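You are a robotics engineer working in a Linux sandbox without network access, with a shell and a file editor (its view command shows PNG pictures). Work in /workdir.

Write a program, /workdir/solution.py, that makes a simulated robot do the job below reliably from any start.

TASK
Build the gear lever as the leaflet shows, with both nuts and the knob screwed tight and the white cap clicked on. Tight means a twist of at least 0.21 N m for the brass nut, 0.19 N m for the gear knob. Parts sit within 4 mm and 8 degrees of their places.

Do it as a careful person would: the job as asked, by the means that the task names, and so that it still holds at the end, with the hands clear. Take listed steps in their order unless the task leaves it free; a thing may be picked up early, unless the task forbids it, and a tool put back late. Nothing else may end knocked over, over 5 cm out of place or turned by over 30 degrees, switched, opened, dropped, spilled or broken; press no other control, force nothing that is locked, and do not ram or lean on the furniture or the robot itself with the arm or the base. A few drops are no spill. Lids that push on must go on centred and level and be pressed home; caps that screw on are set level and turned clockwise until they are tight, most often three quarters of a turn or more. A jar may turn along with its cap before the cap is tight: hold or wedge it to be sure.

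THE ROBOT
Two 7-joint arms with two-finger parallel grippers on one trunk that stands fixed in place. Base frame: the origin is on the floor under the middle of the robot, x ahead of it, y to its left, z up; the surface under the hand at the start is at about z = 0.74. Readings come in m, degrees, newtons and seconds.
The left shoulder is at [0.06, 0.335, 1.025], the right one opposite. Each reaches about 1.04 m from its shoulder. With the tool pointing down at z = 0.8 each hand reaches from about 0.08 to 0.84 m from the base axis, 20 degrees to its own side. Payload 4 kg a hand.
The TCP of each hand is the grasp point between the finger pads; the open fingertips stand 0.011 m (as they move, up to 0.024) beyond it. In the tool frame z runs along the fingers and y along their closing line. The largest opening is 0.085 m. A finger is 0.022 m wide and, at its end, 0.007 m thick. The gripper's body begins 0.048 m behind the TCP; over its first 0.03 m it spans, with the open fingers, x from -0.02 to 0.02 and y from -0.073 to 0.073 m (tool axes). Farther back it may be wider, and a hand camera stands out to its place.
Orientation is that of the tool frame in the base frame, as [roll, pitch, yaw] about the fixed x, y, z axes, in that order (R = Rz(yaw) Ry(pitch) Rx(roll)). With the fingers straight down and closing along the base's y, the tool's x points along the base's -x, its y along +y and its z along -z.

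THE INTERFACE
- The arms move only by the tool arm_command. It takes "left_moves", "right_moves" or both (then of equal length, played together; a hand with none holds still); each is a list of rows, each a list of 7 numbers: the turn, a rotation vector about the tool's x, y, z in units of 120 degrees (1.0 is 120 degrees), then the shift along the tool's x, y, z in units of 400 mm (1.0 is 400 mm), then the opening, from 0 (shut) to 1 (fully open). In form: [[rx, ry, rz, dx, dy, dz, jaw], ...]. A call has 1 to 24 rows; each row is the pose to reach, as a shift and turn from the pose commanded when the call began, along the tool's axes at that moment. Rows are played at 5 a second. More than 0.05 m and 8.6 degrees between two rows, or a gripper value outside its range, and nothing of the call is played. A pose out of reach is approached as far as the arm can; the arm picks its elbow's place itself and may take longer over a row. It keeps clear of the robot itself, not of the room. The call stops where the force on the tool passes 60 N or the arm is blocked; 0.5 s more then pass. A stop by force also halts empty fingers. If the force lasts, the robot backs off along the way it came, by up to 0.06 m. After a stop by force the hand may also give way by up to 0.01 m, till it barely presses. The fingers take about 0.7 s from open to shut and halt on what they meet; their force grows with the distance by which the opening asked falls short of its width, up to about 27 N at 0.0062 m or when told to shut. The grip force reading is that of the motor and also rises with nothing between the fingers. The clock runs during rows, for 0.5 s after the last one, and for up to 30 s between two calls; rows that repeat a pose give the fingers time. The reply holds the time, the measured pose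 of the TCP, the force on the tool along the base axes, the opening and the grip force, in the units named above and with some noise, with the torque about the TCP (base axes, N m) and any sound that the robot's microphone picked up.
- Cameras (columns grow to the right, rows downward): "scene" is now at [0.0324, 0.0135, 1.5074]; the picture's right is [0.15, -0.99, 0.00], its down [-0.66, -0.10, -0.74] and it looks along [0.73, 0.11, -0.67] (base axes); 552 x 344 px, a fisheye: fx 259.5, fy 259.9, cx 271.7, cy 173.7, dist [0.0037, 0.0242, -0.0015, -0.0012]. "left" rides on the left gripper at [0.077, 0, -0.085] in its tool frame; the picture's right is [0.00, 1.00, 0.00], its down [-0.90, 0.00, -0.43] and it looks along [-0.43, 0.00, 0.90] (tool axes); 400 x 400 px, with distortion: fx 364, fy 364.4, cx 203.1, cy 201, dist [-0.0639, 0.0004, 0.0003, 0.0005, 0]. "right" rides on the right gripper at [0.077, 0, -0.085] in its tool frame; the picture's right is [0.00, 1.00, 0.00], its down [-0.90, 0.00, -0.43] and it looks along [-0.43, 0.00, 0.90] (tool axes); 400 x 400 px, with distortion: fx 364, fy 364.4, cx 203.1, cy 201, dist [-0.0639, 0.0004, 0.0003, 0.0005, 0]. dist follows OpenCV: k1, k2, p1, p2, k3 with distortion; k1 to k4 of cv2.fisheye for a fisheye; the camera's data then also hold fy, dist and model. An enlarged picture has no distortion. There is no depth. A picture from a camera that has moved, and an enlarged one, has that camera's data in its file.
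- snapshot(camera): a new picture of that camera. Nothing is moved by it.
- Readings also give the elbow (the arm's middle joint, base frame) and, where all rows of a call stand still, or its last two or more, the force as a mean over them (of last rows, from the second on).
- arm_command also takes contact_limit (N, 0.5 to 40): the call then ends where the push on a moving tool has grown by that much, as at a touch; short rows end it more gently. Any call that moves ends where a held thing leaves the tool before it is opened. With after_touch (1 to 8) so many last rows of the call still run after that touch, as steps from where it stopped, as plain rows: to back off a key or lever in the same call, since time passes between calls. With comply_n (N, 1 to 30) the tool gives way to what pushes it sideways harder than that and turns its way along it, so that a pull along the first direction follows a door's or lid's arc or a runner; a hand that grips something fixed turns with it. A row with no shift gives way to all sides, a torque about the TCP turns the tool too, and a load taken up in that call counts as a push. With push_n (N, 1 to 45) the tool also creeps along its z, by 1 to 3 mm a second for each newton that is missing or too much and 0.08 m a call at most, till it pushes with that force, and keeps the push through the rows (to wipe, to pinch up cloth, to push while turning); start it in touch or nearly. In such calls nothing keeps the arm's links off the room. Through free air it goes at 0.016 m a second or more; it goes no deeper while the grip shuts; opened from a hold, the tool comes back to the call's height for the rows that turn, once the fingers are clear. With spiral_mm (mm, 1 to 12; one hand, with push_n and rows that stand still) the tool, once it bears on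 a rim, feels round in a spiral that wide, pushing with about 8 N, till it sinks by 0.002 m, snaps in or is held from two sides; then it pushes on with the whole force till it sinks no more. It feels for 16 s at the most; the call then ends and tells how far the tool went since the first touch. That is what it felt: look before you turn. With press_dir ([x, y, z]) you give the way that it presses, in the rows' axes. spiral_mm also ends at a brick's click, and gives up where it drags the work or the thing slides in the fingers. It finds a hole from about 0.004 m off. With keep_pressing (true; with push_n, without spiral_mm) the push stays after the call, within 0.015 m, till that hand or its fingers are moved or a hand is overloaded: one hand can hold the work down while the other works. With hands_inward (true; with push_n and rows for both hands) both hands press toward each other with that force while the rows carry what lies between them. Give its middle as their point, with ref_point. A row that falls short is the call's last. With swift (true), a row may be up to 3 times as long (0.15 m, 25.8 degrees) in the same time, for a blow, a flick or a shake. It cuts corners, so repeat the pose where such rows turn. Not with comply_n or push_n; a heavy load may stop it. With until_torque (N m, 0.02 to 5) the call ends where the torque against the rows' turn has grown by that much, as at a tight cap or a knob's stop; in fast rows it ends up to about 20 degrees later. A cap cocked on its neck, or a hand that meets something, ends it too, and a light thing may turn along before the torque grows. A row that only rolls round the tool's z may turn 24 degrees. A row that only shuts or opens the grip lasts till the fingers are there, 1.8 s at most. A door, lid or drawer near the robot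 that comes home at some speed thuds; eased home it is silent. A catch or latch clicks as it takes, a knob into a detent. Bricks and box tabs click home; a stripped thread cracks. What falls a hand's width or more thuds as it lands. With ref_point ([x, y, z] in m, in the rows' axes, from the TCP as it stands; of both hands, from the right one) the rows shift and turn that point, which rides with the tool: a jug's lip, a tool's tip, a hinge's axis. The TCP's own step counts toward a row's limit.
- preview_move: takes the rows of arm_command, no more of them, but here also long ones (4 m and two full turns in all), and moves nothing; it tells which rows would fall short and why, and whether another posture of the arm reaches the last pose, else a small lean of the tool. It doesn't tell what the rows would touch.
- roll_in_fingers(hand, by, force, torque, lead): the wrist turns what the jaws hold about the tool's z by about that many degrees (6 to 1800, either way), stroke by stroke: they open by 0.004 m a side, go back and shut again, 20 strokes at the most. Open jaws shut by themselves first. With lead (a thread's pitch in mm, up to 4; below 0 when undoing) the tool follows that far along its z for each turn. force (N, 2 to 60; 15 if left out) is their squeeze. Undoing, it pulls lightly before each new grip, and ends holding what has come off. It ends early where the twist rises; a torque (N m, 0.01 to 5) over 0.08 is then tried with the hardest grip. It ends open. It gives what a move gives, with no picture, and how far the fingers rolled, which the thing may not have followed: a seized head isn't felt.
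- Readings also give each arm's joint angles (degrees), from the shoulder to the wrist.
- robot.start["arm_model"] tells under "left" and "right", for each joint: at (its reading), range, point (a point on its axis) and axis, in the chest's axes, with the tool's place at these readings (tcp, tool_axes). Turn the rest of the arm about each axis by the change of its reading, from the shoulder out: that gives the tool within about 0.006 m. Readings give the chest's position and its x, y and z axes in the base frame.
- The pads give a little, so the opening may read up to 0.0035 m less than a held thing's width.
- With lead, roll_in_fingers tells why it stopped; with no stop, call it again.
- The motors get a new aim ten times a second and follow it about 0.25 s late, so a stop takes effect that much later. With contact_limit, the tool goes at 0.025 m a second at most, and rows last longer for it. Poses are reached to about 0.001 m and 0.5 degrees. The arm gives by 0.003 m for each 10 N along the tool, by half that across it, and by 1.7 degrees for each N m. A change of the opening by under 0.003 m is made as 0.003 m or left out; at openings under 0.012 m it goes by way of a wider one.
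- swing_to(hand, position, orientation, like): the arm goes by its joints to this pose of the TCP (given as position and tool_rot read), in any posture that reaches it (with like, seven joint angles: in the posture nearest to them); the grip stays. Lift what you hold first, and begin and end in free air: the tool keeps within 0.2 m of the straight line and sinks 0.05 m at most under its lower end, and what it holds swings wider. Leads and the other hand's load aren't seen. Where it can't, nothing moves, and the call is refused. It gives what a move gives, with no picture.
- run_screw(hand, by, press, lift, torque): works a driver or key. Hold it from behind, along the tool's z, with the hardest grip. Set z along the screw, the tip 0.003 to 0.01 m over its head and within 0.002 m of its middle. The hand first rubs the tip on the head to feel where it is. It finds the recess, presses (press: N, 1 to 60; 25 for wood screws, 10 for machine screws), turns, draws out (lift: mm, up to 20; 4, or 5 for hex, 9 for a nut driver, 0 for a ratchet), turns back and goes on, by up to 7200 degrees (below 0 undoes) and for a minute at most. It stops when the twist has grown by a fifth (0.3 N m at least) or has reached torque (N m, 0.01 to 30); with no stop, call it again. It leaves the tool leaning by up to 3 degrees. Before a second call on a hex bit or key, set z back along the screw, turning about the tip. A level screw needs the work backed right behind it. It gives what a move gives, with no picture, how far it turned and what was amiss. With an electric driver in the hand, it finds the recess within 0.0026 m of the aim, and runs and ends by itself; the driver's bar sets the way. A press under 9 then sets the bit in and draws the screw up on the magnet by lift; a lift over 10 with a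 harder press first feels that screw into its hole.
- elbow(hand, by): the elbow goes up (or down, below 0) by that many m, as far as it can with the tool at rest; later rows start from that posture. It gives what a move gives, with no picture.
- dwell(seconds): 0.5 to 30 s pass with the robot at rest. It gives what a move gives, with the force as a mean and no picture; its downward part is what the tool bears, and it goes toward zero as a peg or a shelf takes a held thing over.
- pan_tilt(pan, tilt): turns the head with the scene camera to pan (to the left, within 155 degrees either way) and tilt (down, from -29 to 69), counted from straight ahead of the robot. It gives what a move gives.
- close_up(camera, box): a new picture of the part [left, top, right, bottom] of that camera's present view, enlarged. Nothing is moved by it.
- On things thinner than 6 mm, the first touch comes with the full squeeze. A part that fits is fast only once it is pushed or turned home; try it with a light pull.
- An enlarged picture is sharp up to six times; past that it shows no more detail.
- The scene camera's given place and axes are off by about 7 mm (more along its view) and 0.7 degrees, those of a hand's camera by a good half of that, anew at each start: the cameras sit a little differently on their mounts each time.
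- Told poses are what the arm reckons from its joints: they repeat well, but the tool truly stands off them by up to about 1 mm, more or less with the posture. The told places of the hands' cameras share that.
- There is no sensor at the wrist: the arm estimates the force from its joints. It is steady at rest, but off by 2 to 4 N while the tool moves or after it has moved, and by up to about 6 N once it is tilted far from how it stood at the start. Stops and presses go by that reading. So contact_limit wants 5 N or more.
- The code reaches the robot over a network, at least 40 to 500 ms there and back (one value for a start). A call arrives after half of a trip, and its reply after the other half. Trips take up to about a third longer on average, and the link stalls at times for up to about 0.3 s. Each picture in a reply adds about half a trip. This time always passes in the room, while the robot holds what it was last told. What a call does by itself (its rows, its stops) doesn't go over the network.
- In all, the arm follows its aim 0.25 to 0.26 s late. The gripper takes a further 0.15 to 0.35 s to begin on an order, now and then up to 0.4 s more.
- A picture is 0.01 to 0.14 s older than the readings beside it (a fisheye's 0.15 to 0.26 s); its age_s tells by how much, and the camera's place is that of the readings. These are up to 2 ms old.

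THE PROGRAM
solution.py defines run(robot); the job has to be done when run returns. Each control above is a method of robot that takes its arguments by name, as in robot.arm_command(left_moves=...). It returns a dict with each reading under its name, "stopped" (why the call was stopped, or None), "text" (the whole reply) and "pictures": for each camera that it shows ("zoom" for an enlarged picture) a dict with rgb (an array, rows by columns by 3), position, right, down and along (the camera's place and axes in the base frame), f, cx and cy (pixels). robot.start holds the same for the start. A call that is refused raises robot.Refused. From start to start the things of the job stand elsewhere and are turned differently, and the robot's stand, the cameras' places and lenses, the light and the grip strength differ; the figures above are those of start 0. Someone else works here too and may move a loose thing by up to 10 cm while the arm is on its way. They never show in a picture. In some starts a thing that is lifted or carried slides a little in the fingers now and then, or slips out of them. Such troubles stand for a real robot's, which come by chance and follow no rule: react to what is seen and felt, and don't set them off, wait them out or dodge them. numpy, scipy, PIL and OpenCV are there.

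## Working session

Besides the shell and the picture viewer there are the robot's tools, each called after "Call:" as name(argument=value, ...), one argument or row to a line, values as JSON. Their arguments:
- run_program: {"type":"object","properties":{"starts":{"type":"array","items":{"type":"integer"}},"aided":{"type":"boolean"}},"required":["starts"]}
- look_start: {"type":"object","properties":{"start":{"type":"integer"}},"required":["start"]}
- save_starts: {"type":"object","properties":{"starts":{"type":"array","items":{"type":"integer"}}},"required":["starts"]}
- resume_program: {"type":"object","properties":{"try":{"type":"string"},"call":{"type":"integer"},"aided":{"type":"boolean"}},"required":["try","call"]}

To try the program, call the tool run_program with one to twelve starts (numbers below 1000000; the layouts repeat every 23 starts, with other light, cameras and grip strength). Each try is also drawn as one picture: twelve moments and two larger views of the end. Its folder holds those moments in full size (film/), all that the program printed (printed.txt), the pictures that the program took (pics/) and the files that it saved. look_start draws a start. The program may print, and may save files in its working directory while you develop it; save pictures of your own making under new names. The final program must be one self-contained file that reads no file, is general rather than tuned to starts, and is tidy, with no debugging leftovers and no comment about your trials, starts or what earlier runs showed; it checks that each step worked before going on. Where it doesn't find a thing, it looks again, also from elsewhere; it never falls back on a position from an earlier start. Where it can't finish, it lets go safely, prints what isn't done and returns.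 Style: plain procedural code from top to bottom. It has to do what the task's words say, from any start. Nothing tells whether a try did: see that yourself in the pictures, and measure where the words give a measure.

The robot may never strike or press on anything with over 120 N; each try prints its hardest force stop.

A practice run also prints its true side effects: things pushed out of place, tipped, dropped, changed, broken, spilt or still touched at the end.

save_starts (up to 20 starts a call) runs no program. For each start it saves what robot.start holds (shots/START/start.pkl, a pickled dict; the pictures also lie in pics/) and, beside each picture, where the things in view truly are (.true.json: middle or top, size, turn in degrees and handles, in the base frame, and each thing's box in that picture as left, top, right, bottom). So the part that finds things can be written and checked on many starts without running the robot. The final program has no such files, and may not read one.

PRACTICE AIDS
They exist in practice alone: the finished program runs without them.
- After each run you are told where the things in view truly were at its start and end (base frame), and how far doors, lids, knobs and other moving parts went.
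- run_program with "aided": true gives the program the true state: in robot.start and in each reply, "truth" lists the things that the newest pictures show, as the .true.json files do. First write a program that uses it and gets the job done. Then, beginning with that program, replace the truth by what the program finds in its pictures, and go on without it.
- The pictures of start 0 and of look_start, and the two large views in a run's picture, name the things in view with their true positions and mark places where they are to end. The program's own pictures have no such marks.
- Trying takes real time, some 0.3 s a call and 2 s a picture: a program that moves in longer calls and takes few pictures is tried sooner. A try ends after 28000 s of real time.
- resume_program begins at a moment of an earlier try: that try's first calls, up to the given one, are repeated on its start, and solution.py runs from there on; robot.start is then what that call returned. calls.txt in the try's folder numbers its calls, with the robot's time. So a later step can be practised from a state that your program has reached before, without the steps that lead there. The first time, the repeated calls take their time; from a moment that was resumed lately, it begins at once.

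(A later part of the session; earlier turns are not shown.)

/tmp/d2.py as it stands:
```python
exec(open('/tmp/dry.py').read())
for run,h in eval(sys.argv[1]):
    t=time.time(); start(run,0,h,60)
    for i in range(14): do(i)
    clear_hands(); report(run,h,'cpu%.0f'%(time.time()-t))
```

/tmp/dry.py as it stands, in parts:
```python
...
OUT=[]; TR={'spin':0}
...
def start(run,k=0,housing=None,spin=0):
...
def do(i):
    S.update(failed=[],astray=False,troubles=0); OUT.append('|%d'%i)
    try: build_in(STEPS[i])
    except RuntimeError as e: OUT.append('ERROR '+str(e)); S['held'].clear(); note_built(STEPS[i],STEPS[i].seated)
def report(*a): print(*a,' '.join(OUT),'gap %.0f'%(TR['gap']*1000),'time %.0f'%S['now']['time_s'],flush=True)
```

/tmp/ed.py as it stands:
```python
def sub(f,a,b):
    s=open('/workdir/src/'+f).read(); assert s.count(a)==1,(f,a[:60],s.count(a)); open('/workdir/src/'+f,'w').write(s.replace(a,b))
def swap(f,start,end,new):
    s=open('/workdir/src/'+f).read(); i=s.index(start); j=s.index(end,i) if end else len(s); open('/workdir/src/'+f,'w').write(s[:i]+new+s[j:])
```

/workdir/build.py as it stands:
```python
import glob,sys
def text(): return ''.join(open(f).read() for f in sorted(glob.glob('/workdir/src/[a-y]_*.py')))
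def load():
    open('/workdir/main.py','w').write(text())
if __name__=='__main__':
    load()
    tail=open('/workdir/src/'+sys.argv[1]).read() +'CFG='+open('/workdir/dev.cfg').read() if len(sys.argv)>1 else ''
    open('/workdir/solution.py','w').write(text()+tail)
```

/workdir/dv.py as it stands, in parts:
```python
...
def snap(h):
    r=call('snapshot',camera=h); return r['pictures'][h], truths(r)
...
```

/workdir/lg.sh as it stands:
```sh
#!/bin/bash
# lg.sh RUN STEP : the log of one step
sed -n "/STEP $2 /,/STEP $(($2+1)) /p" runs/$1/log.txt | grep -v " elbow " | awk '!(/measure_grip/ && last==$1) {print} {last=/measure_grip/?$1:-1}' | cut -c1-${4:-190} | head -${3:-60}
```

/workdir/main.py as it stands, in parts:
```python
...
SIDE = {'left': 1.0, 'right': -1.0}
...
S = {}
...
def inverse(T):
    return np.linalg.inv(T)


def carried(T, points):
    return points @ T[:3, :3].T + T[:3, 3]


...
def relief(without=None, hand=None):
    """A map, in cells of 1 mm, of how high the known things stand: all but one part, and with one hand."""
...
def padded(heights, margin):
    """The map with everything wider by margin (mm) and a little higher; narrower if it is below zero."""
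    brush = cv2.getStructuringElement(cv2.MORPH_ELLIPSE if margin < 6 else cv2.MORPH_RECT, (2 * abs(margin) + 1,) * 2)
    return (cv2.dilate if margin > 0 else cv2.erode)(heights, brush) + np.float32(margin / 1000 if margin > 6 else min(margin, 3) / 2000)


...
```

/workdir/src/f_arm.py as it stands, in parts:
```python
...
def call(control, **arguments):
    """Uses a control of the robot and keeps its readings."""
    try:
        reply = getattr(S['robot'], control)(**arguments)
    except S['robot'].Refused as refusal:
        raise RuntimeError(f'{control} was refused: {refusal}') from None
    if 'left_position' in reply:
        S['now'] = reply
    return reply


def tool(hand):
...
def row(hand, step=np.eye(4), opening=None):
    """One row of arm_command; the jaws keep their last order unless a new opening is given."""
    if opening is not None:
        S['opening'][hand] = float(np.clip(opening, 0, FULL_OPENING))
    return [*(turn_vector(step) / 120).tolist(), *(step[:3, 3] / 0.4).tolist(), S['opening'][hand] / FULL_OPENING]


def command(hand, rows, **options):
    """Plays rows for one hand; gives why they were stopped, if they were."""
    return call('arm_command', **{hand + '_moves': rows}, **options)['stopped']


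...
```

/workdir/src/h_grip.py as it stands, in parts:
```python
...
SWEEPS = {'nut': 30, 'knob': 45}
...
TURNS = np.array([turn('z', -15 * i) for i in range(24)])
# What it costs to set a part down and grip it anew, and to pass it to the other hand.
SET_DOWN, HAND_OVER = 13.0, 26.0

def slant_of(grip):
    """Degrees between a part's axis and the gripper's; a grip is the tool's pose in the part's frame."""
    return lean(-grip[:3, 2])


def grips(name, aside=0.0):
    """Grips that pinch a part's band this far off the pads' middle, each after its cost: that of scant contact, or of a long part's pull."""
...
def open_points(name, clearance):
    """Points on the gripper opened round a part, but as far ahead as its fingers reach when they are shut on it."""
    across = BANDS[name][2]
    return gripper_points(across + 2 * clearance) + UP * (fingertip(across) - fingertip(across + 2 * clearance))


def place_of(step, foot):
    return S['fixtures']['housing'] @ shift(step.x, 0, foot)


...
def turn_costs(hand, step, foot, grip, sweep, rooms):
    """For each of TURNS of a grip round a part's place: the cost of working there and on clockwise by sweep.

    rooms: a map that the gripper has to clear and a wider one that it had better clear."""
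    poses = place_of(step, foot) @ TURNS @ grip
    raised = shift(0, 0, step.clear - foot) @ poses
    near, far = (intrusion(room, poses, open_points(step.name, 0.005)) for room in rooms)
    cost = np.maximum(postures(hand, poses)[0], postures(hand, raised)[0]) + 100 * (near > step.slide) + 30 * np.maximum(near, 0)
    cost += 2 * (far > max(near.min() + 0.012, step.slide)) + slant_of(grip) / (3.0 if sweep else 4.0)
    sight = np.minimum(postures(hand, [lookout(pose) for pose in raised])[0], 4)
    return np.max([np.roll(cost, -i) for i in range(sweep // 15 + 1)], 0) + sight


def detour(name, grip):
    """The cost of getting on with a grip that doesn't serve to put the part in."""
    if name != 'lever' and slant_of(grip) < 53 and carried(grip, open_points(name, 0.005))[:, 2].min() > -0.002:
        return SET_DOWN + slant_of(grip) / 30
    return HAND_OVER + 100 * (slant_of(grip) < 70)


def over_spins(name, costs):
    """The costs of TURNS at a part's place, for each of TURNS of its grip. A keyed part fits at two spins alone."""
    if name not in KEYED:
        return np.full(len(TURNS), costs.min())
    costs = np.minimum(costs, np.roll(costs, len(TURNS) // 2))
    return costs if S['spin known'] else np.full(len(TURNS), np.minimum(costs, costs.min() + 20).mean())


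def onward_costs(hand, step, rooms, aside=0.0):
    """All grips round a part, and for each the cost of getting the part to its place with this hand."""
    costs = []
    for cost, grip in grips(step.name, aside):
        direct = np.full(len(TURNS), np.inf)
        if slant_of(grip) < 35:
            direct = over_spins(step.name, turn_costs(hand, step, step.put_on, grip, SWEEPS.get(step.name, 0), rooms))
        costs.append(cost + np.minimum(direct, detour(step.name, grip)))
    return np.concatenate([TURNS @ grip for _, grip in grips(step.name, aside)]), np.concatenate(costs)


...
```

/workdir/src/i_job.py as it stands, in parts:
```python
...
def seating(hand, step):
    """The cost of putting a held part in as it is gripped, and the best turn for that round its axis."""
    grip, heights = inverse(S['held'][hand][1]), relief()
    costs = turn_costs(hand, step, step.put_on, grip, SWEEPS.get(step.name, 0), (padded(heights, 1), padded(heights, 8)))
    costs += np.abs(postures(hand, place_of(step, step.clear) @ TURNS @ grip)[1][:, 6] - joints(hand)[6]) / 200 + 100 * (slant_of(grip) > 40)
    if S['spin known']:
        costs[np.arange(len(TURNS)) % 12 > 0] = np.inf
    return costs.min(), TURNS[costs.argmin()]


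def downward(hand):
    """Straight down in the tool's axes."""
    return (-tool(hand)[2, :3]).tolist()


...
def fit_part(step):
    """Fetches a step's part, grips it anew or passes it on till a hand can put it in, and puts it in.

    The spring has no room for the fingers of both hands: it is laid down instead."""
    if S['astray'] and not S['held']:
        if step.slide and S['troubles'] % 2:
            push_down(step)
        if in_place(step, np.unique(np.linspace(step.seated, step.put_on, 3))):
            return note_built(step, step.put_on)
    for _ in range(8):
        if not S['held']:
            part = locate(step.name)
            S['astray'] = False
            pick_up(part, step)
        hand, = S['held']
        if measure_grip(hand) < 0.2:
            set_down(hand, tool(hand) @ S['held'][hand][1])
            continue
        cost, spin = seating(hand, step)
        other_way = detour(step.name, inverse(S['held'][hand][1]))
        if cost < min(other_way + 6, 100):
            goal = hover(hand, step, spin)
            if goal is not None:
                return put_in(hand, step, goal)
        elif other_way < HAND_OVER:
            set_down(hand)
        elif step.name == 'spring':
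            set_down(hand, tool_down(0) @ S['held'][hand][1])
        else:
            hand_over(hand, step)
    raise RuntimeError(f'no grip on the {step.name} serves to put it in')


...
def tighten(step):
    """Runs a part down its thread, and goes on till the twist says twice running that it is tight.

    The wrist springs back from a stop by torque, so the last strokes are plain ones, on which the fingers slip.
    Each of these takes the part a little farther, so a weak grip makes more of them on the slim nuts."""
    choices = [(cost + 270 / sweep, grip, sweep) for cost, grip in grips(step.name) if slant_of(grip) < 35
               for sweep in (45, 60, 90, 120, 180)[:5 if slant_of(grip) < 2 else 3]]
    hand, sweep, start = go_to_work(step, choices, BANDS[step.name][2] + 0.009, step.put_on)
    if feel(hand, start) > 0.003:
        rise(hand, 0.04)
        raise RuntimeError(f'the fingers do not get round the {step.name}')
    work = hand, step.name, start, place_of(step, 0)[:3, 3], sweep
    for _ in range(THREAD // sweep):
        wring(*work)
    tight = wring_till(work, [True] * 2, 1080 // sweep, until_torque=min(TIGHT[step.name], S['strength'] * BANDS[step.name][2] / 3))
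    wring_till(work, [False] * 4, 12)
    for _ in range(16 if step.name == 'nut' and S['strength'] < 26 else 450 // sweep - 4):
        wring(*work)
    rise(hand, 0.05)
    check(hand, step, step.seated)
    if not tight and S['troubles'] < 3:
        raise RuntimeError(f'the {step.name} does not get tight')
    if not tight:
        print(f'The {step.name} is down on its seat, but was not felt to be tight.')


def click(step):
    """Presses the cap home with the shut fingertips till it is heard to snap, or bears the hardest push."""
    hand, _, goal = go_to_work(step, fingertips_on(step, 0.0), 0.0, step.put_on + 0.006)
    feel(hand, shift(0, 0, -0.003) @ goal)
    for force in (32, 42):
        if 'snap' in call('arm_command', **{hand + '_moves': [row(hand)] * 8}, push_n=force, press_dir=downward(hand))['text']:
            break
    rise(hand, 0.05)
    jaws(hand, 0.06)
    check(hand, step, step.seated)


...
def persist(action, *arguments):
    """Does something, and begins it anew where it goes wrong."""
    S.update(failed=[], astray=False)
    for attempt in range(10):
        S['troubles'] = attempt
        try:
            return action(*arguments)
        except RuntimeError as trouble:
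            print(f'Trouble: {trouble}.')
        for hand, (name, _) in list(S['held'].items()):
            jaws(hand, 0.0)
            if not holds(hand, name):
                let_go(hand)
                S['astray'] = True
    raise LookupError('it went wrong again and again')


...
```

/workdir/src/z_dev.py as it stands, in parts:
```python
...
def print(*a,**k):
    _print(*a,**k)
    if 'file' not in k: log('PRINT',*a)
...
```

```bash
cd /workdir; cat > /tmp/e1.py <<'E'
exec(open('/tmp/ed.py').read())
sub('h_grip.py','''    rooms: a map that the gripper has to clear and a wider one that it had better clear."""
    poses = place_of(step, foot) @ TURNS @ grip
''','''    rooms: a map that the gripper has to clear and a wider one that it had better clear.
    A nut that lies far off and behind the lever may call for a steep slant; the camera has to be on top for that."""
    poses, slant = place_of(step, foot) @ TURNS @ grip, slant_of(grip)
    if slant > (52 if step.name == 'nut' and grip[2, 0] > 0 else 40):
        return np.full(len(TURNS), 1000.0)
''')
sub('h_grip.py',''' + slant_of(grip) / (3.0 if sweep else 4.0)
''',''' + slant / (3.0 if sweep else 4.0) + max(0.0, slant - 37)
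''')
swap('h_grip.py','def detour(name, grip):','def over_spins','''def hardship(step):
    """By how much more than usual even the best grip costs at a step's place."""
    heights = relief()
    rooms = padded(heights, 3), padded(heights, 8)
    least = min(cost + turn_costs(hand, step, step.put_on, grip, SWEEPS.get(step.name, 0), rooms).min() for hand in SIDE for cost, grip in grips(step.name))
    return max(0.0, least - 10)


def detour(name, grip):
    """The cost of getting on with a grip that doesn't serve to put the part in."""
    if name != 'lever' and slant_of(grip) < 53 and carried(grip, open_points(name, 0.005))[:, 2].min() > -0.002:
        return S['hardship'] + SET_DOWN + slant_of(grip) / 30
    return S['hardship'] + HAND_OVER + 100 * (slant_of(grip) < 70)


''')
sub('h_grip.py','''        direct = np.full(len(TURNS), np.inf)
        if slant_of(grip) < 35:
            direct = over_spins(step.name, turn_costs(hand, step, step.put_on, grip, SWEEPS.get(step.name, 0), rooms))
''','''        direct = over_spins(step.name, turn_costs(hand, step, step.put_on, grip, SWEEPS.get(step.name, 0), rooms))
''')
sub('i_job.py',''' / 200 + 100 * (slant_of(grip) > 40)
''',''' / 200
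''')
sub('i_job.py','''    for _ in range(8):
        if not S['held']:
''','''    S['hardship'] = hardship(step)
    for _ in range(8):
        if not S['held']:
''')
sub('i_job.py','''        elif other_way < HAND_OVER:
''','''        elif other_way < S['hardship'] + HAND_OVER:
''')
sub('i_job.py','''    choices = [(cost + 270 / sweep, grip, sweep) for cost, grip in grips(step.name) if slant_of(grip) < 35
               for sweep in (45, 60, 90, 120, 180)[:5 if slant_of(grip) < 2 else 3]]
''','''    choices = [(cost + 270 / sweep + 1000 * abs(aside), grip, sweep) for aside in (0.0, -0.005, 0.005) for cost, grip in grips(step.name, aside)
               for sweep in ((15, 30, 45, 60, 90) if slant_of(grip) > 2 else () if aside else (45, 60, 90, 120, 180))]
''')
E
cat /tmp/ed.py; python3 /tmp/e1.py; python3 build.py z_dev.py; grep -h " work " runs/02[678]*/log.txt | awk '{print $6,$8}' | sort | uniq -c;  python3 /tmp/d2.py "[('028_start22',None)]" 2>/dev/null | fold -w 200
```

```text
def sub(f,a,b):
    s=open('/workdir/src/'+f).read(); assert s.count(a)==1,(f,a[:60],s.count(a)); open('/workdir/src/'+f,'w').write(s.replace(a,b))
def swap(f,start,end,new):
    s=open('/workdir/src/'+f).read(); i=s.index(start); j=s.index(end,i) if end else len(s); open('/workdir/src/'+f,'w').write(s[:i]+new+s[j:])
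     16 0 0
      6 0 12
     10 180 0
      2 45 15
      1 45 8
     26 90 0
      1 90 15
      1 90 7
      2 90 8
028_start22 None cpu56 |0 TAKE-l30 s10 |1 TAKE-l90 s1000 TAKE-r15 s4 s7 |2 TAKE-r30 s8 |3 l:take t17 TAKE-l8 s111 DOWN TAKE-r15 s5 |4 l:take t13 TAKE-l15 s8 |5 l:take t10 TAKE-l30 s10 |6 TAKE-r15 s7 |
7 TAKE-r0 s4 WORK-r90/7 |8 TAKE-r0 s112 DOWN TAKE-l0 s109 DOWN l:look_round t12 TAKE-l0 s109 DOWN l:look_round t12 TAKE-l0 s109 DOWN l:look_round t12 TAKE-l0 s109 DOWN l:look_round t12 TAKE-l0 s109 DO
WN l:look_round t12 TAKE-l0 s109 DOWN l:look_round t12 TAKE-l0 s109 DOWN ERROR no grip on the nut serves to put it in |9 TAKE-r15 s6 |10 TAKE-r15 s5 |11 TAKE-r15 s7 |12 TAKE-r15 s7 WORK-r60/15 |13 TAK
E-r15 s7 WORK-r0/20 gap 204 time 760
```

```bash
cd /workdir; cat > /tmp/e2.py <<'E'
exec(open('/tmp/ed.py').read())
swap('h_grip.py','def hardship(step):','def over_spins','''def can_stand(name, grip):
    """Whether a part in this grip can be stood upright on the table."""
    return name != 'lever' and slant_of(grip) < 53 and carried(grip, open_points(name, 0.005))[:, 2].min() > -0.002


def detour(name, grip):
    """The cost of getting on with a grip that doesn't serve to put the part in."""
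    return AGAIN * S['regripped'] + (SET_DOWN + slant_of(grip) / 30 if can_stand(name, grip) else HAND_OVER + 100 * (slant_of(grip) < 70))


''')
sub('h_grip.py','''# What it costs to set a part down and grip it anew, and to pass it to the other hand.
SET_DOWN, HAND_OVER = 13.0, 26.0''','''# What it costs to set a part down and grip it anew, to pass it to the other hand, and on top of that to do either once more.
SET_DOWN, HAND_OVER, AGAIN = 13.0, 26.0, 30.0''')
sub('i_job.py','''    S['hardship'] = hardship(step)
    for _ in range(8):
''','''    for attempt in range(8):
        S['regripped'] = attempt > 0
''')
sub('i_job.py','''        other_way = detour(step.name, inverse(S['held'][hand][1]))
        if cost < min(other_way + 6, 100):
''','''        grip = inverse(S['held'][hand][1])
        if cost < min(detour(step.name, grip) + 6, 100):
''')
sub('i_job.py','''        elif other_way < S['hardship'] + HAND_OVER:
''','''        elif can_stand(step.name, grip):
''')
E
python3 /tmp/e2.py; python3 build.py z_dev.py;  python3 /tmp/d2.py "[('028_start22',None)]" 2>/dev/null | fold -w 200; nproc
```

```text
028_start22 None cpu39 |0 TAKE-l30 s10 |1 TAKE-l90 s1000 TAKE-r15 s4 s7 |2 TAKE-r30 s8 |3 l:take t17 TAKE-l8 s111 DOWN TAKE-r15 s5 |4 l:take t13 TAKE-l15 s8 |5 l:take t10 TAKE-l30 s10 |6 TAKE-r15 s7 |
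7 TAKE-r0 s4 WORK-r90/7 |8 TAKE-r0 s112 DOWN TAKE-l45 s28 WORK-l30/45 |9 TAKE-r15 s6 |10 TAKE-r15 s5 |11 TAKE-r15 s7 |12 TAKE-r15 s7 WORK-r60/15 |13 TAKE-r15 s7 WORK-r0/20 gap 204 time 583
2
```

```bash
cd /workdir; cat > /tmp/e3.py <<'E'
exec(open('/tmp/ed.py').read())
sub('f_arm.py','''    """Uses a control of the robot and keeps its readings."""''','''    """Uses a control of the robot, keeps its readings, and listens for the cap's snap."""''')
sub('f_arm.py','''        S['now'] = reply
    return reply
''','''        S['now'] = reply
    S['snapped'] |= 'heard: snap' in reply['text']
    return reply
''')
sub('i_job.py','''    """Presses the cap home with the shut fingertips till it is heard to snap, or bears the hardest push."""''','''    """Presses the cap home with the shut fingertips, and harder unless it has been heard to snap."""''')
sub('i_job.py','''        if 'snap' in call('arm_command', **{hand + '_moves': [row(hand)] * 8}, push_n=force, press_dir=downward(hand))['text']:
            break
''','''        command(hand, [row(hand)] * 8, push_n=force, press_dir=downward(hand))
        if S['snapped']:
            break
''')
sub('i_job.py','''    S.update(failed=[], astray=False)
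''','''    S.update(failed=[], astray=False, snapped=False)
''')
E
python3 /tmp/e3.py; sed -i "s/S.update(failed=\[\],astray=False,troubles=0)/S.update(failed=[],astray=False,troubles=0,snapped=True)/" /tmp/dry.py
echo "{'cap':3000,'resume':'/workdir/runs/028_start22/state8.pkl'}" > dev.cfg; python3 build.py z_dev.py; python3 -c "
import pickle; print(pickle.load(open('/workdir/runs/028_start22/state8.pkl','rb'))['calls'])"; sed -n 570,577p runs/028_start22/calls.txt | cut -c1-150; ls runs | tail -3; grep -n "robot'\]" src/[a-i]*.py
```

```text
573
570 1193.2 s arm_command
571 1196.5 s arm_command
572 1198.3 s arm_command
573 1198.7 s close_up
574 1201.3 s arm_command
575 1201.7 s close_up
576 1204.1 s arm_command
577 1206.2 s elbow
028_start39
028_start41
028_start42
src/f_arm.py:8:        reply = getattr(S['robot'], control)(**arguments)
src/f_arm.py:9:    except S['robot'].Refused as refusal:
```

Call:
resume_program(
  try="028_start22",
  call=573,
)

```text
start 22: the program ran to its end; ended at 3001 s after 926 calls; force stops 0; side effects: none; picture: runs/029_start22/film.png
truly, at the start (base frame, m): lever housing middle [0.752, -0.059, 0.792], turned -142.0 degrees; gear lever middle [0.746, 0.256, 0.763], turned -140.0 degrees; cream ball seat middle [0.695, 0.339, 0.759], turned -139.0 degrees; blue ball seat middle [0.63, 0.23, 0.759], turned -81.0 degrees; rubber cushion middle [0.757, 0.149, 0.754], turned -17.0 degrees; cover plate middle [0.655, 0.1, 0.755], turned 180.0 degrees; cover spacer middle [0.776, 0.311, 0.768], turned -36.0 degrees; cover spacer middle [0.68, 0.205, 0.768], turned -89.0 degrees; lever boot middle [0.775, -0.37, 0.766], turned -150.0 degrees; reverse collar middle [0.741, -0.286, 0.758], turned -51.0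 degrees; collar spring middle [0.652, -0.317, 0.759], turned 176.0 degrees; brass nut middle [0.654, -0.203, 0.757], turned -34.0 degrees; brass nut middle [0.663, -0.266, 0.757], turned -86.0 degrees; gear knob middle [0.822, -0.266, 0.77], turned 8.0 degrees; gate cap middle [0.681, -0.365, 0.755], turned -121.0 degrees; first yellow parts board middle [0.699, 0.241, 0.755], turned -81.0 degrees
truly, at the end (base frame, m): lever housing middle [0.751, -0.056, 0.792], turned -140.0 degrees; gear lever middle [0.752, -0.056, 0.832], turned -142.0 degrees; cream ball seat middle [0.752, -0.056, 0.787], turned -130.0 degrees; blue ball seat middle [0.752, -0.056, 0.804], turned -40.0 degrees; rubber cushion middle [0.752, -0.056, 0.817], turned 166.0 degrees; cover plate middle [0.751, -0.055, 0.83], turned -140.0 degrees; cover spacer middle [0.71, -0.091, 0.803], turned -36.0 degrees; cover spacer middle [0.793, -0.021, 0.803], turned -41.0 degrees; lever boot middle [0.752, -0.056, 0.844], turned -102.0 degrees; gear knob middle [0.753, -0.056, 0.915], turned 44.0 degrees; gate cap middle [0.681, -0.365, 0.755], turned -121.0 degrees; second yellow parts board middle [0.708, -0.305, 0.751], turned -90.0 degrees; folded work t-shirt middle [0.737, -0.594, 0.769], turned -89.0 degrees; folded work t-shirt middle [0.754, -0.589, 0.749], turned -91.0 degrees; blue work t-shirt middle [0.754, 0.557, 0.788], its own corners (two of the hem, then the upper outer ends) [[0.77, 0.581, 0.811], [0.664, 0.531, 0.745], [0.74, 0.574, 0.745], [0.818, 0.44, 0.745]], the middle of its top edge [0.769, 0.512, 0.75], 13% lying open; wash basket middle [0.748, 0.55, 0.76], turned -90.0 degrees
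Trouble: the nut is no longer where it was.
```

```bash
cd /workdir; ./lg.sh 029_start22 8 70 230; grep -n "STEP\|END" runs/029_start22/log.txt; grep twists runs/029_start22/log.txt | fold -w 220
```

```text
 573 1199 STEP 8 nut cpu 2
 581 1211   fit1 refind nut 0.63 3 views at [654 -203 758] moved [0 1 -2] tilt 0.0
 581 1211  take right nut slant 0 lean 0 tip 3.5 clearance 9
 583 1218   fit2 take nut 0.08 moved [0.3 -0.3 0.0] [ 0.1 -0.   0. ] tilt 0.1
 583 1218 PRINT Trouble: the nut is no longer where it was.
 589 1227   fit3 refind nut 0.17 3 views at [640 -184 760] moved [-15 19 3] tilt 63.9
 597 1252   fit4 refind nut 0.11 6 views at [639 -185 760] moved [-0 -0 -0] tilt 64.1
 607 1281   fit5 fallen nut 4 [('0.22', '[-130 -98 27]', 'tilt 132.6')]
 616 1310   fit6 refind nut 0.16 3 views at [700 -213 776] moved [-10 3 8] tilt 130.8
 625 1337   fit7 refind nut 0.10 6 views at [700 -213 776] moved [-0 -0 0] tilt 130.1
 625 1337  search
 669 1388 stock ['housing', 'second board', 'first board', 'tray', 'leaflet', 'shirts'] [('collar', '[742 -286 759]'), ('knob', '[823 -266 770]'), ('boot', '[776 -370 767]'), ('nut', '[665 -267 759]'), ('cap', '[682 -366 757]'), (
 678 1436   fit8 refind nut 0.63 3 views at [664 -267 758] moved [-1 -0 -2] tilt 0.0
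 678 1436  take right nut slant 0 lean 0 tip 3.5 clearance 9
 680 1444   fit9 take nut 0.53 moved [0.0 -0.1 -0.0] [-0.1 -0.5  0. ] tilt 0.5
 685 1452   feel short 0.0 dz -0.2
 686 1454   took nut w 27.5 35.0 [0.1, -1.3, 0.3]
 688 1456   fit10 measure_grip nut 0.57 moved [-0.3 0.9 -0.0] [-0.  -0.1 -0. ] tilt 0.6
 688 1456  seating right 108.5
 688 1456  set_down
 690 1462   feel short 0.0 dz 1.1
 699 1476   fit13 refind nut 0.60 3 views at [439 -1 747] moved [-1 -1 1] tilt 0.0
 699 1476  take left nut slant 45 lean 45 tip 9.5 clearance 9
 704 1496   fit14 take nut 0.57 moved [-0.7 0.8 -0.8] [-0.1  0.2 -0.1] tilt 0.2
 709 1503   feel short 0.0 dz -0.1
 710 1506   took nut w 27.5 34.7 [1.6, -1.8, 1.5]
 712 1508   fit15 measure_grip nut 0.59 moved [0.5 0.2 -0.0] [-0.   0.  -0.1] tilt 0.3
 712 1508  seating left 28.6
 714 1512   fit18 measure_grip nut 0.61 moved [-0.2 -0.9 -0.0] [-0.   0.  -0.1] tilt 0.3
 715 1512   fit21 find_housing housing 0.54 moved [-0.1 -0.8 -0.1] [ 0. -0. -0.] 
 721 1523     arm_command left {'contact_limit': 10} stopped in row 4 (left hand): the force on the tool changed by as much as was asked; the commanded pose now lies on the row's line, as far along as the tool got [] [783.9 -12.4 
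 721 1523   feel short 1.6 dz 1.6
 721 1523   lowered True foot [-0.5 -0.0 0.6] [0.8, 0.7, 2.8]
 725 1528   fit22 shows nut 0.60 moved [0.7 0.9 -0.6] [-0.2  0.7 -0.2] tilt 0.8
 725 1528  tighten
 727 1536   fit23 find_housing housing 0.65 moved [-0.2 -0.0 -0.2] [ 0. -0. -0.] 
 731 1543   work left sweep 30 lean 45 [ 14.2  55.5  -3.6  66.4 -49.8  29.3  74.9]
 732 1545   feel short 0.0 dz -0.7
1100 2221   twists 30/-0.15 30/0.12 30/-0.17 30/0.14 30/0.07 30/-0.09 30/-0.17 30/0.24 30/-0.22 30/-0.05 30/-0.01 30/-0.09 30/-0.07 30/-0.16 30/-0.11 30/-0.16 30/0.16 30/-0.11 30/0.17 30/-0.20 30/0.00 30/-0.24 30/0.15 30/-0.10 30/
1101 2221   fit24 shows nut 0.59 moved [-3.0 -1.2 -3.3] [-0.1  0.6 -0.1] tilt 0.6
1112 2250   fit25 shows nut 0.61 moved [0.1 0.1 0.0] [ 0.2 -0.5  0.3] tilt 0.5
1112 2250 STEP 9 boot cpu 105
1: 573 1199 STEP 8 nut cpu 2
65:1112 2250 STEP 9 boot cpu 105
83:1143 2311 STEP 10 collar cpu 110
102:1173 2363 STEP 11 spring cpu 114
128:1262 2521 STEP 12 knob cpu 144
155:1494 2988 STEP 13 cap cpu 154
156:1499 3001 END cpu 154 MB 361
1100 2221   twists 30/-0.15 30/0.12 30/-0.17 30/0.14 30/0.07 30/-0.09 30/-0.17 30/0.24 30/-0.22 30/-0.05 30/-0.01 30/-0.09 30/-0.07 30/-0.16 30/-0.11 30/-0.16 30/0.16 30/-0.11 30/0.17 30/-0.20 30/0.00 30/-0.24 30/0.15 30
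/-0.10 30/0.13 30/0.30 31/0.17 30/0.15 31/-0.03 30/-0.10 30/0.17 31/-0.01 30/0.05 30/-0.04 30/0.15 30/0.01 30/0.26 30/0.08 30/-0.03 30/-0.03 30/-0.13 30/-0.31 30/0.07 30/0.08 30/-0.21 30/-0.38 30/-0.19 30/-0.02 30/0.06 3
0/0.06 30/0.12 30/-0.13 30/0.10 30/0.04 30/-0.28 30/-0.04 31/-0.14 30/0.08 30/0.07 30/0.14 30/-0.29 30/-0.06 30/0.06 30/0.13 30/-0.07 30/-0.20 30/-0.19 31/-0.14 30/0.08 30/0.15 30/0.06 30/0.40 ?*29/0.01 ?*9/-0.22 30/0.54
 30/0.27 30/-0.03 30/0.21 30/0.56 30/0.35 30/0.26 30/-0.01 30/0.47 30/-0.27 30/0.29 30/0.16 30/0.33 30/0.42 30/0.16
1493 2988   twists 60/-0.10 60/-0.07 60/-0.14 60/-0.21 60/-0.04 60/-0.03 60/-0.13 60/-0.20 60/-0.29 60/0.04 60/-0.13 60/-0.12 60/-0.41 60/-0.13 60/-0.01 60/0.10 60/0.00 60/-0.28 60/0.02 60/0.12 60/-0.04 60/-0.09 60/-0.14
 60/-0.07 60/0.15 60/-0.20 60/-0.13 60/0.09 60/-0.13 60/-0.11 60/-0.12 60/-0.10 60/-0.03 60/0.03 60/0.01 59/0.24 ?*4/-0.08 ?*8/0.08 59/0.19 59/0.39 59/0.38 59/0.34 59/0.35 59/0.52 59/0.43
```

View /workdir/runs/029_start22/film.png

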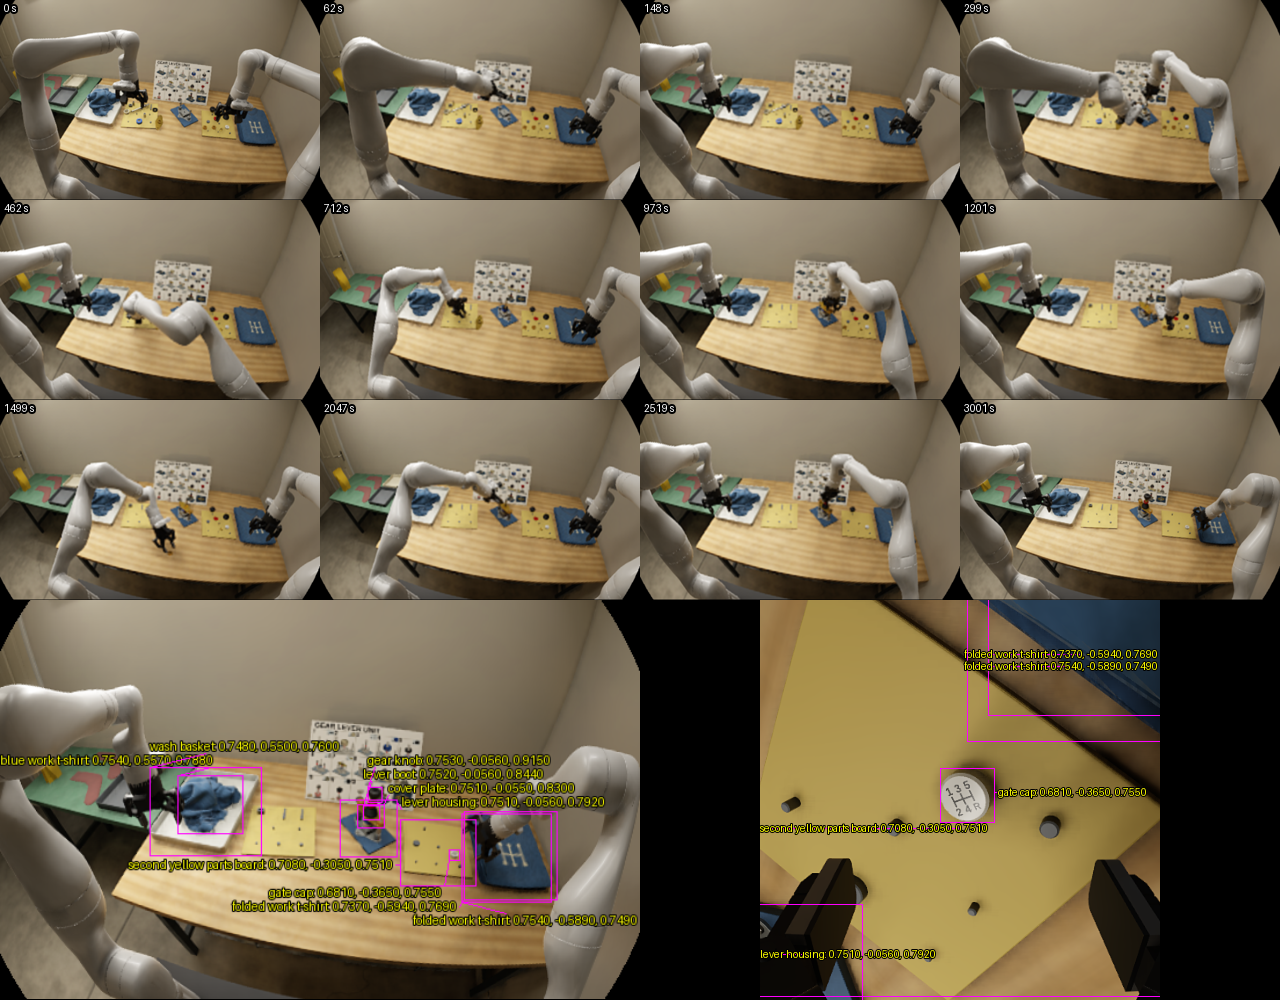

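```bash
cd /workdir; cat > /tmp/d6.py <<'E'
exec(open('/tmp/dry.py').read())
for run in sys.argv[1].split(','):
    t=time.time(); start(run,0,None,60)
    for i in range(14): do(i)
    OUT[:]=[o.replace('TAKE-','').replace('WORK-','W') for o in OUT]
    report(run,'cpu%.0f'%(time.time()-t))
E
ls runs/*/state0.pkl | cut -d/ -f2 | tail -32 | tr '\n' ' '
(timeout 280 python3 /tmp/d6.py 028_start20,028_start21,028_start36,028_start42,028_start39,028_start38 2>/dev/null > /tmp/o1.txt &
timeout 280 python3 /tmp/d6.py 028_start41,027_start12,027_start14,027_start17,026_start1,026_start2 2>/tmp/e2.txt > /tmp/o2.txt; wait); cat /tmp/o1.txt /tmp/o2.txt; tail -2 /tmp/e2.txt
```

```text
024_start11 024_start2 024_start5 025_start24 025_start25 025_start26 025_start29 025_start30 025_start31 025_start32 025_start33 026_start2 026_start5 026_start7 026_start8 026_start9 027_start12 027_start13 027_start14 027_start15 027_start16 027_start17 027_start18 027_start19 028_start20 028_start21 028_start22 028_start36 028_start38 028_start39 028_start41 028_start42 028_start20 cpu35 |0 l7 s5 |1 l90 s1000 r15 s4 s10 NEAR29 NEAR29 |2 l15 s8 |3 r15 s4 |4 r15 s6 |5 l45 s1000 DOWN r0 s2 |6 l30 s8 |7 r8 s8 Wr45/15 |8 r0 s2 Wr90/0 |9 r8 s3 |10 r8 s3 |11 r8 s5 |12 r8 s4 Wr90/7 |13 r8 s5 Wr0/12 gap 189 time 570
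028_start21 cpu32 |0 l0 s0 |1 l105 s1000 r0 s0 s0 |2 l0 s3 |3 l0 s1 |4 l0 s2 |5 l0 s2 |6 l0 s3 |7 r0 s2 Wl90/0 |8 l0 s2 Wl90/0 |9 r0 s0 |10 r0 s0 |11 r0 s2 |12 r135 s1000 l0 s0 Wl180/0 |13 r30 s10 Wl0/0 gap 231 time 580
028_start36 cpu30 |0 l7 s5 |1 l75 s1000 r8 s2 s3 |2 r15 s7 |3 l15 s5 |4 l8 s4 |5 l30 s10 |6 l15 s7 |7 r0 s0 Wr90/0 |8 r7 s6 Wr60/15 |9 r8 s2 |10 r8 s2 |11 r8 s4 |12 r8 s3 Wr90/8 |13 r8 s4 Wr0/12 gap 176 time 523
028_start42 cpu31 |0 l7 s2 |1 l105 s1000 r15 s4 s4 |2 l7 s6 |3 l7 s3 |4 l15 s7 |5 l0 s3 |6 l8 s5 |7 r8 s5 Wr45/8 |8 l8 s3 Wl90/0 |9 l15 s5 |10 r15 s4 |11 r:take t29 r15 s6 |12 r15 s5 Wl90/15 |13 r:take t13 r15 s7 Wl0/12 gap 199 time 556
028_start39 cpu36 |0 l0 s0 |1 l105 s1000 r0 s2 s2 |2 l7 s5 |3 l0 s4 |4 l7 s6 |5 l0 s0 |6 l8 s5 |7 r:take t9 r8 s4 Wr90/0 |8 r0 s0 Wl90/0 |9 r0 s2 |10 r0 s2 |11 l45 s1000 DOWN r0 s4 |12 r75 s1000 NEAR2 l:take t205 l8 s3 Wr180/0 |13 r:take t14 r8 s4 Wl0/12 gap 172 time 633
028_start38 cpu34 |0 l0 s1 |1 l105 s1000 r0 s1 s1 |2 l7 s5 |3 l7 s3 |4 l8 s6 |5 l45 s1000 DOWN l0 s2 |6 l8 s4 |7 r0 s0 Wr90/0 |8 r0 s1 Wl90/0 |9 r0 s2 |10 r8 s2 |11 r0 s4 |12 r120 s1000 l8 s4 Wr180/0 |13 l15 s7 Wl0/12 gap 187 time 604
028_start41 cpu37 |0 r:take t22 r0 s0 |1 l15 s4 NEAR5 r:reach_for t260 NEAR4 r:look_round t56 NEAR4 r:look_round t74 NEAR4 r:look_round t56 NEAR11 r:look_round t22 FEW0/1 FEW0/1 ERROR the tang does not show over its slot |2 l7 s6 |3 r0 s1 |4 l:take t19 l15 s7 |5 l8 s3 |6 l8 s5 |7 r0 s0 Wr90/0 |8 r8 s3 Wl90/0 |9 r8 s2 |10 r0 s0 |11 r0 s2 |12 r135 s1000 l8 s5 Wr180/0 |13 r0 s0 Wr0/0 gap 126 time 519
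027_start12 cpu32 |0 r0 s0 |1 l105 s1000 r0 s0 s0 |2 r0 s3 |3 l8 s3 |4 l0 s2 |5 l30 s10 |6 r8 s4 |7 r0 s1 Wr90/0 |8 r0 s0 Wr90/0 |9 r0 s0 |10 r0 s0 |11 r0 s2 |12 r165 s1000 r:hand_over t14 l8 s3 Wr180/0 |13 r0 s0 Wr0/0 gap 226 time 548
              ~~~~~~~~~~~~~~~~~~~~~~~~~~~~~~~~~~~~~~~~~~~~~~~~~~~~~~~~~~~~~~^^^^^^^^^^^^
KeyError: 'pictures'
```

```bash
cd /workdir; grep "STEP\|PRINT" runs/028_start20/log.txt | cut -c1-120; grep -h "END" runs/028*/log.txt; ls -l --time-style=full-iso runs/028*/log.txt runs/029*/log.txt runs/029*/state8.pkl| awk '{print $7,$9}'
```

```text
  67   92 STEP 0 cream seat cpu 144
  80  150 PRINT Trouble: the cream seat is no longer where it was.
 112  195 STEP 1 lever cpu 153
 191  327 STEP 2 blue seat cpu 163
 222  377 STEP 3 cushion cpu 168
 255  429 STEP 4 spacer cpu 173
 283  476 STEP 5 spacer cpu 178
 323  541 STEP 6 plate cpu 185
 337  570 PRINT Trouble: the left hand was stopped: stopped in row 3 (left hand): the held thing left the tool; the comm
 436  767 PRINT Trouble: the left hand was stopped: stopped in row 4 (left hand): the held thing left the tool; the comm
 545  989 PRINT Trouble: the plate is not to be found.
 665 1232 STEP 7 nut cpu 458
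 928 1680 STEP 8 nut cpu 465
1141 2035 STEP 9 boot cpu 516
1182 2117 STEP 10 collar cpu 530
1215 2170 STEP 11 spring cpu 536
1304 2294 STEP 12 knob cpu 567
1488 2648 STEP 13 cap cpu 575
1507 2681 PRINT Trouble: the right hand was stopped: stopped in row 15 (right hand): the held thing left the tool; the c
1643 2923 PRINT The gear lever is built.
1644 2926 END cpu 617 MB 431
1148 1879 END cpu 302 MB 431
1395 3002 END cpu 395 MB 431
1143 1997 END cpu 284 MB 431
 953 1596 END cpu 231 MB 430
 926 1607 END cpu 239 MB 430
1064 2097 END cpu 376 MB 431
1152 1991 END cpu 230 MB 430
15:05:32.666614874 runs/028_start20/log.txt
14:35:43.534539411 runs/028_start21/log.txt
14:46:44.658567296 runs/028_start22/log.txt
14:40:51.386552396 runs/028_start36/log.txt
14:27:14.860125577 runs/028_start38/log.txt
14:27:05.550517564 runs/028_start39/log.txt
14:38:27.742546337 runs/028_start41/log.txt
14:39:47.066549683 runs/028_start42/log.txt
16:51:05.790881995 runs/029_start22/log.txt
15:48:36.139633577 runs/029_start22/state8.pkl
```

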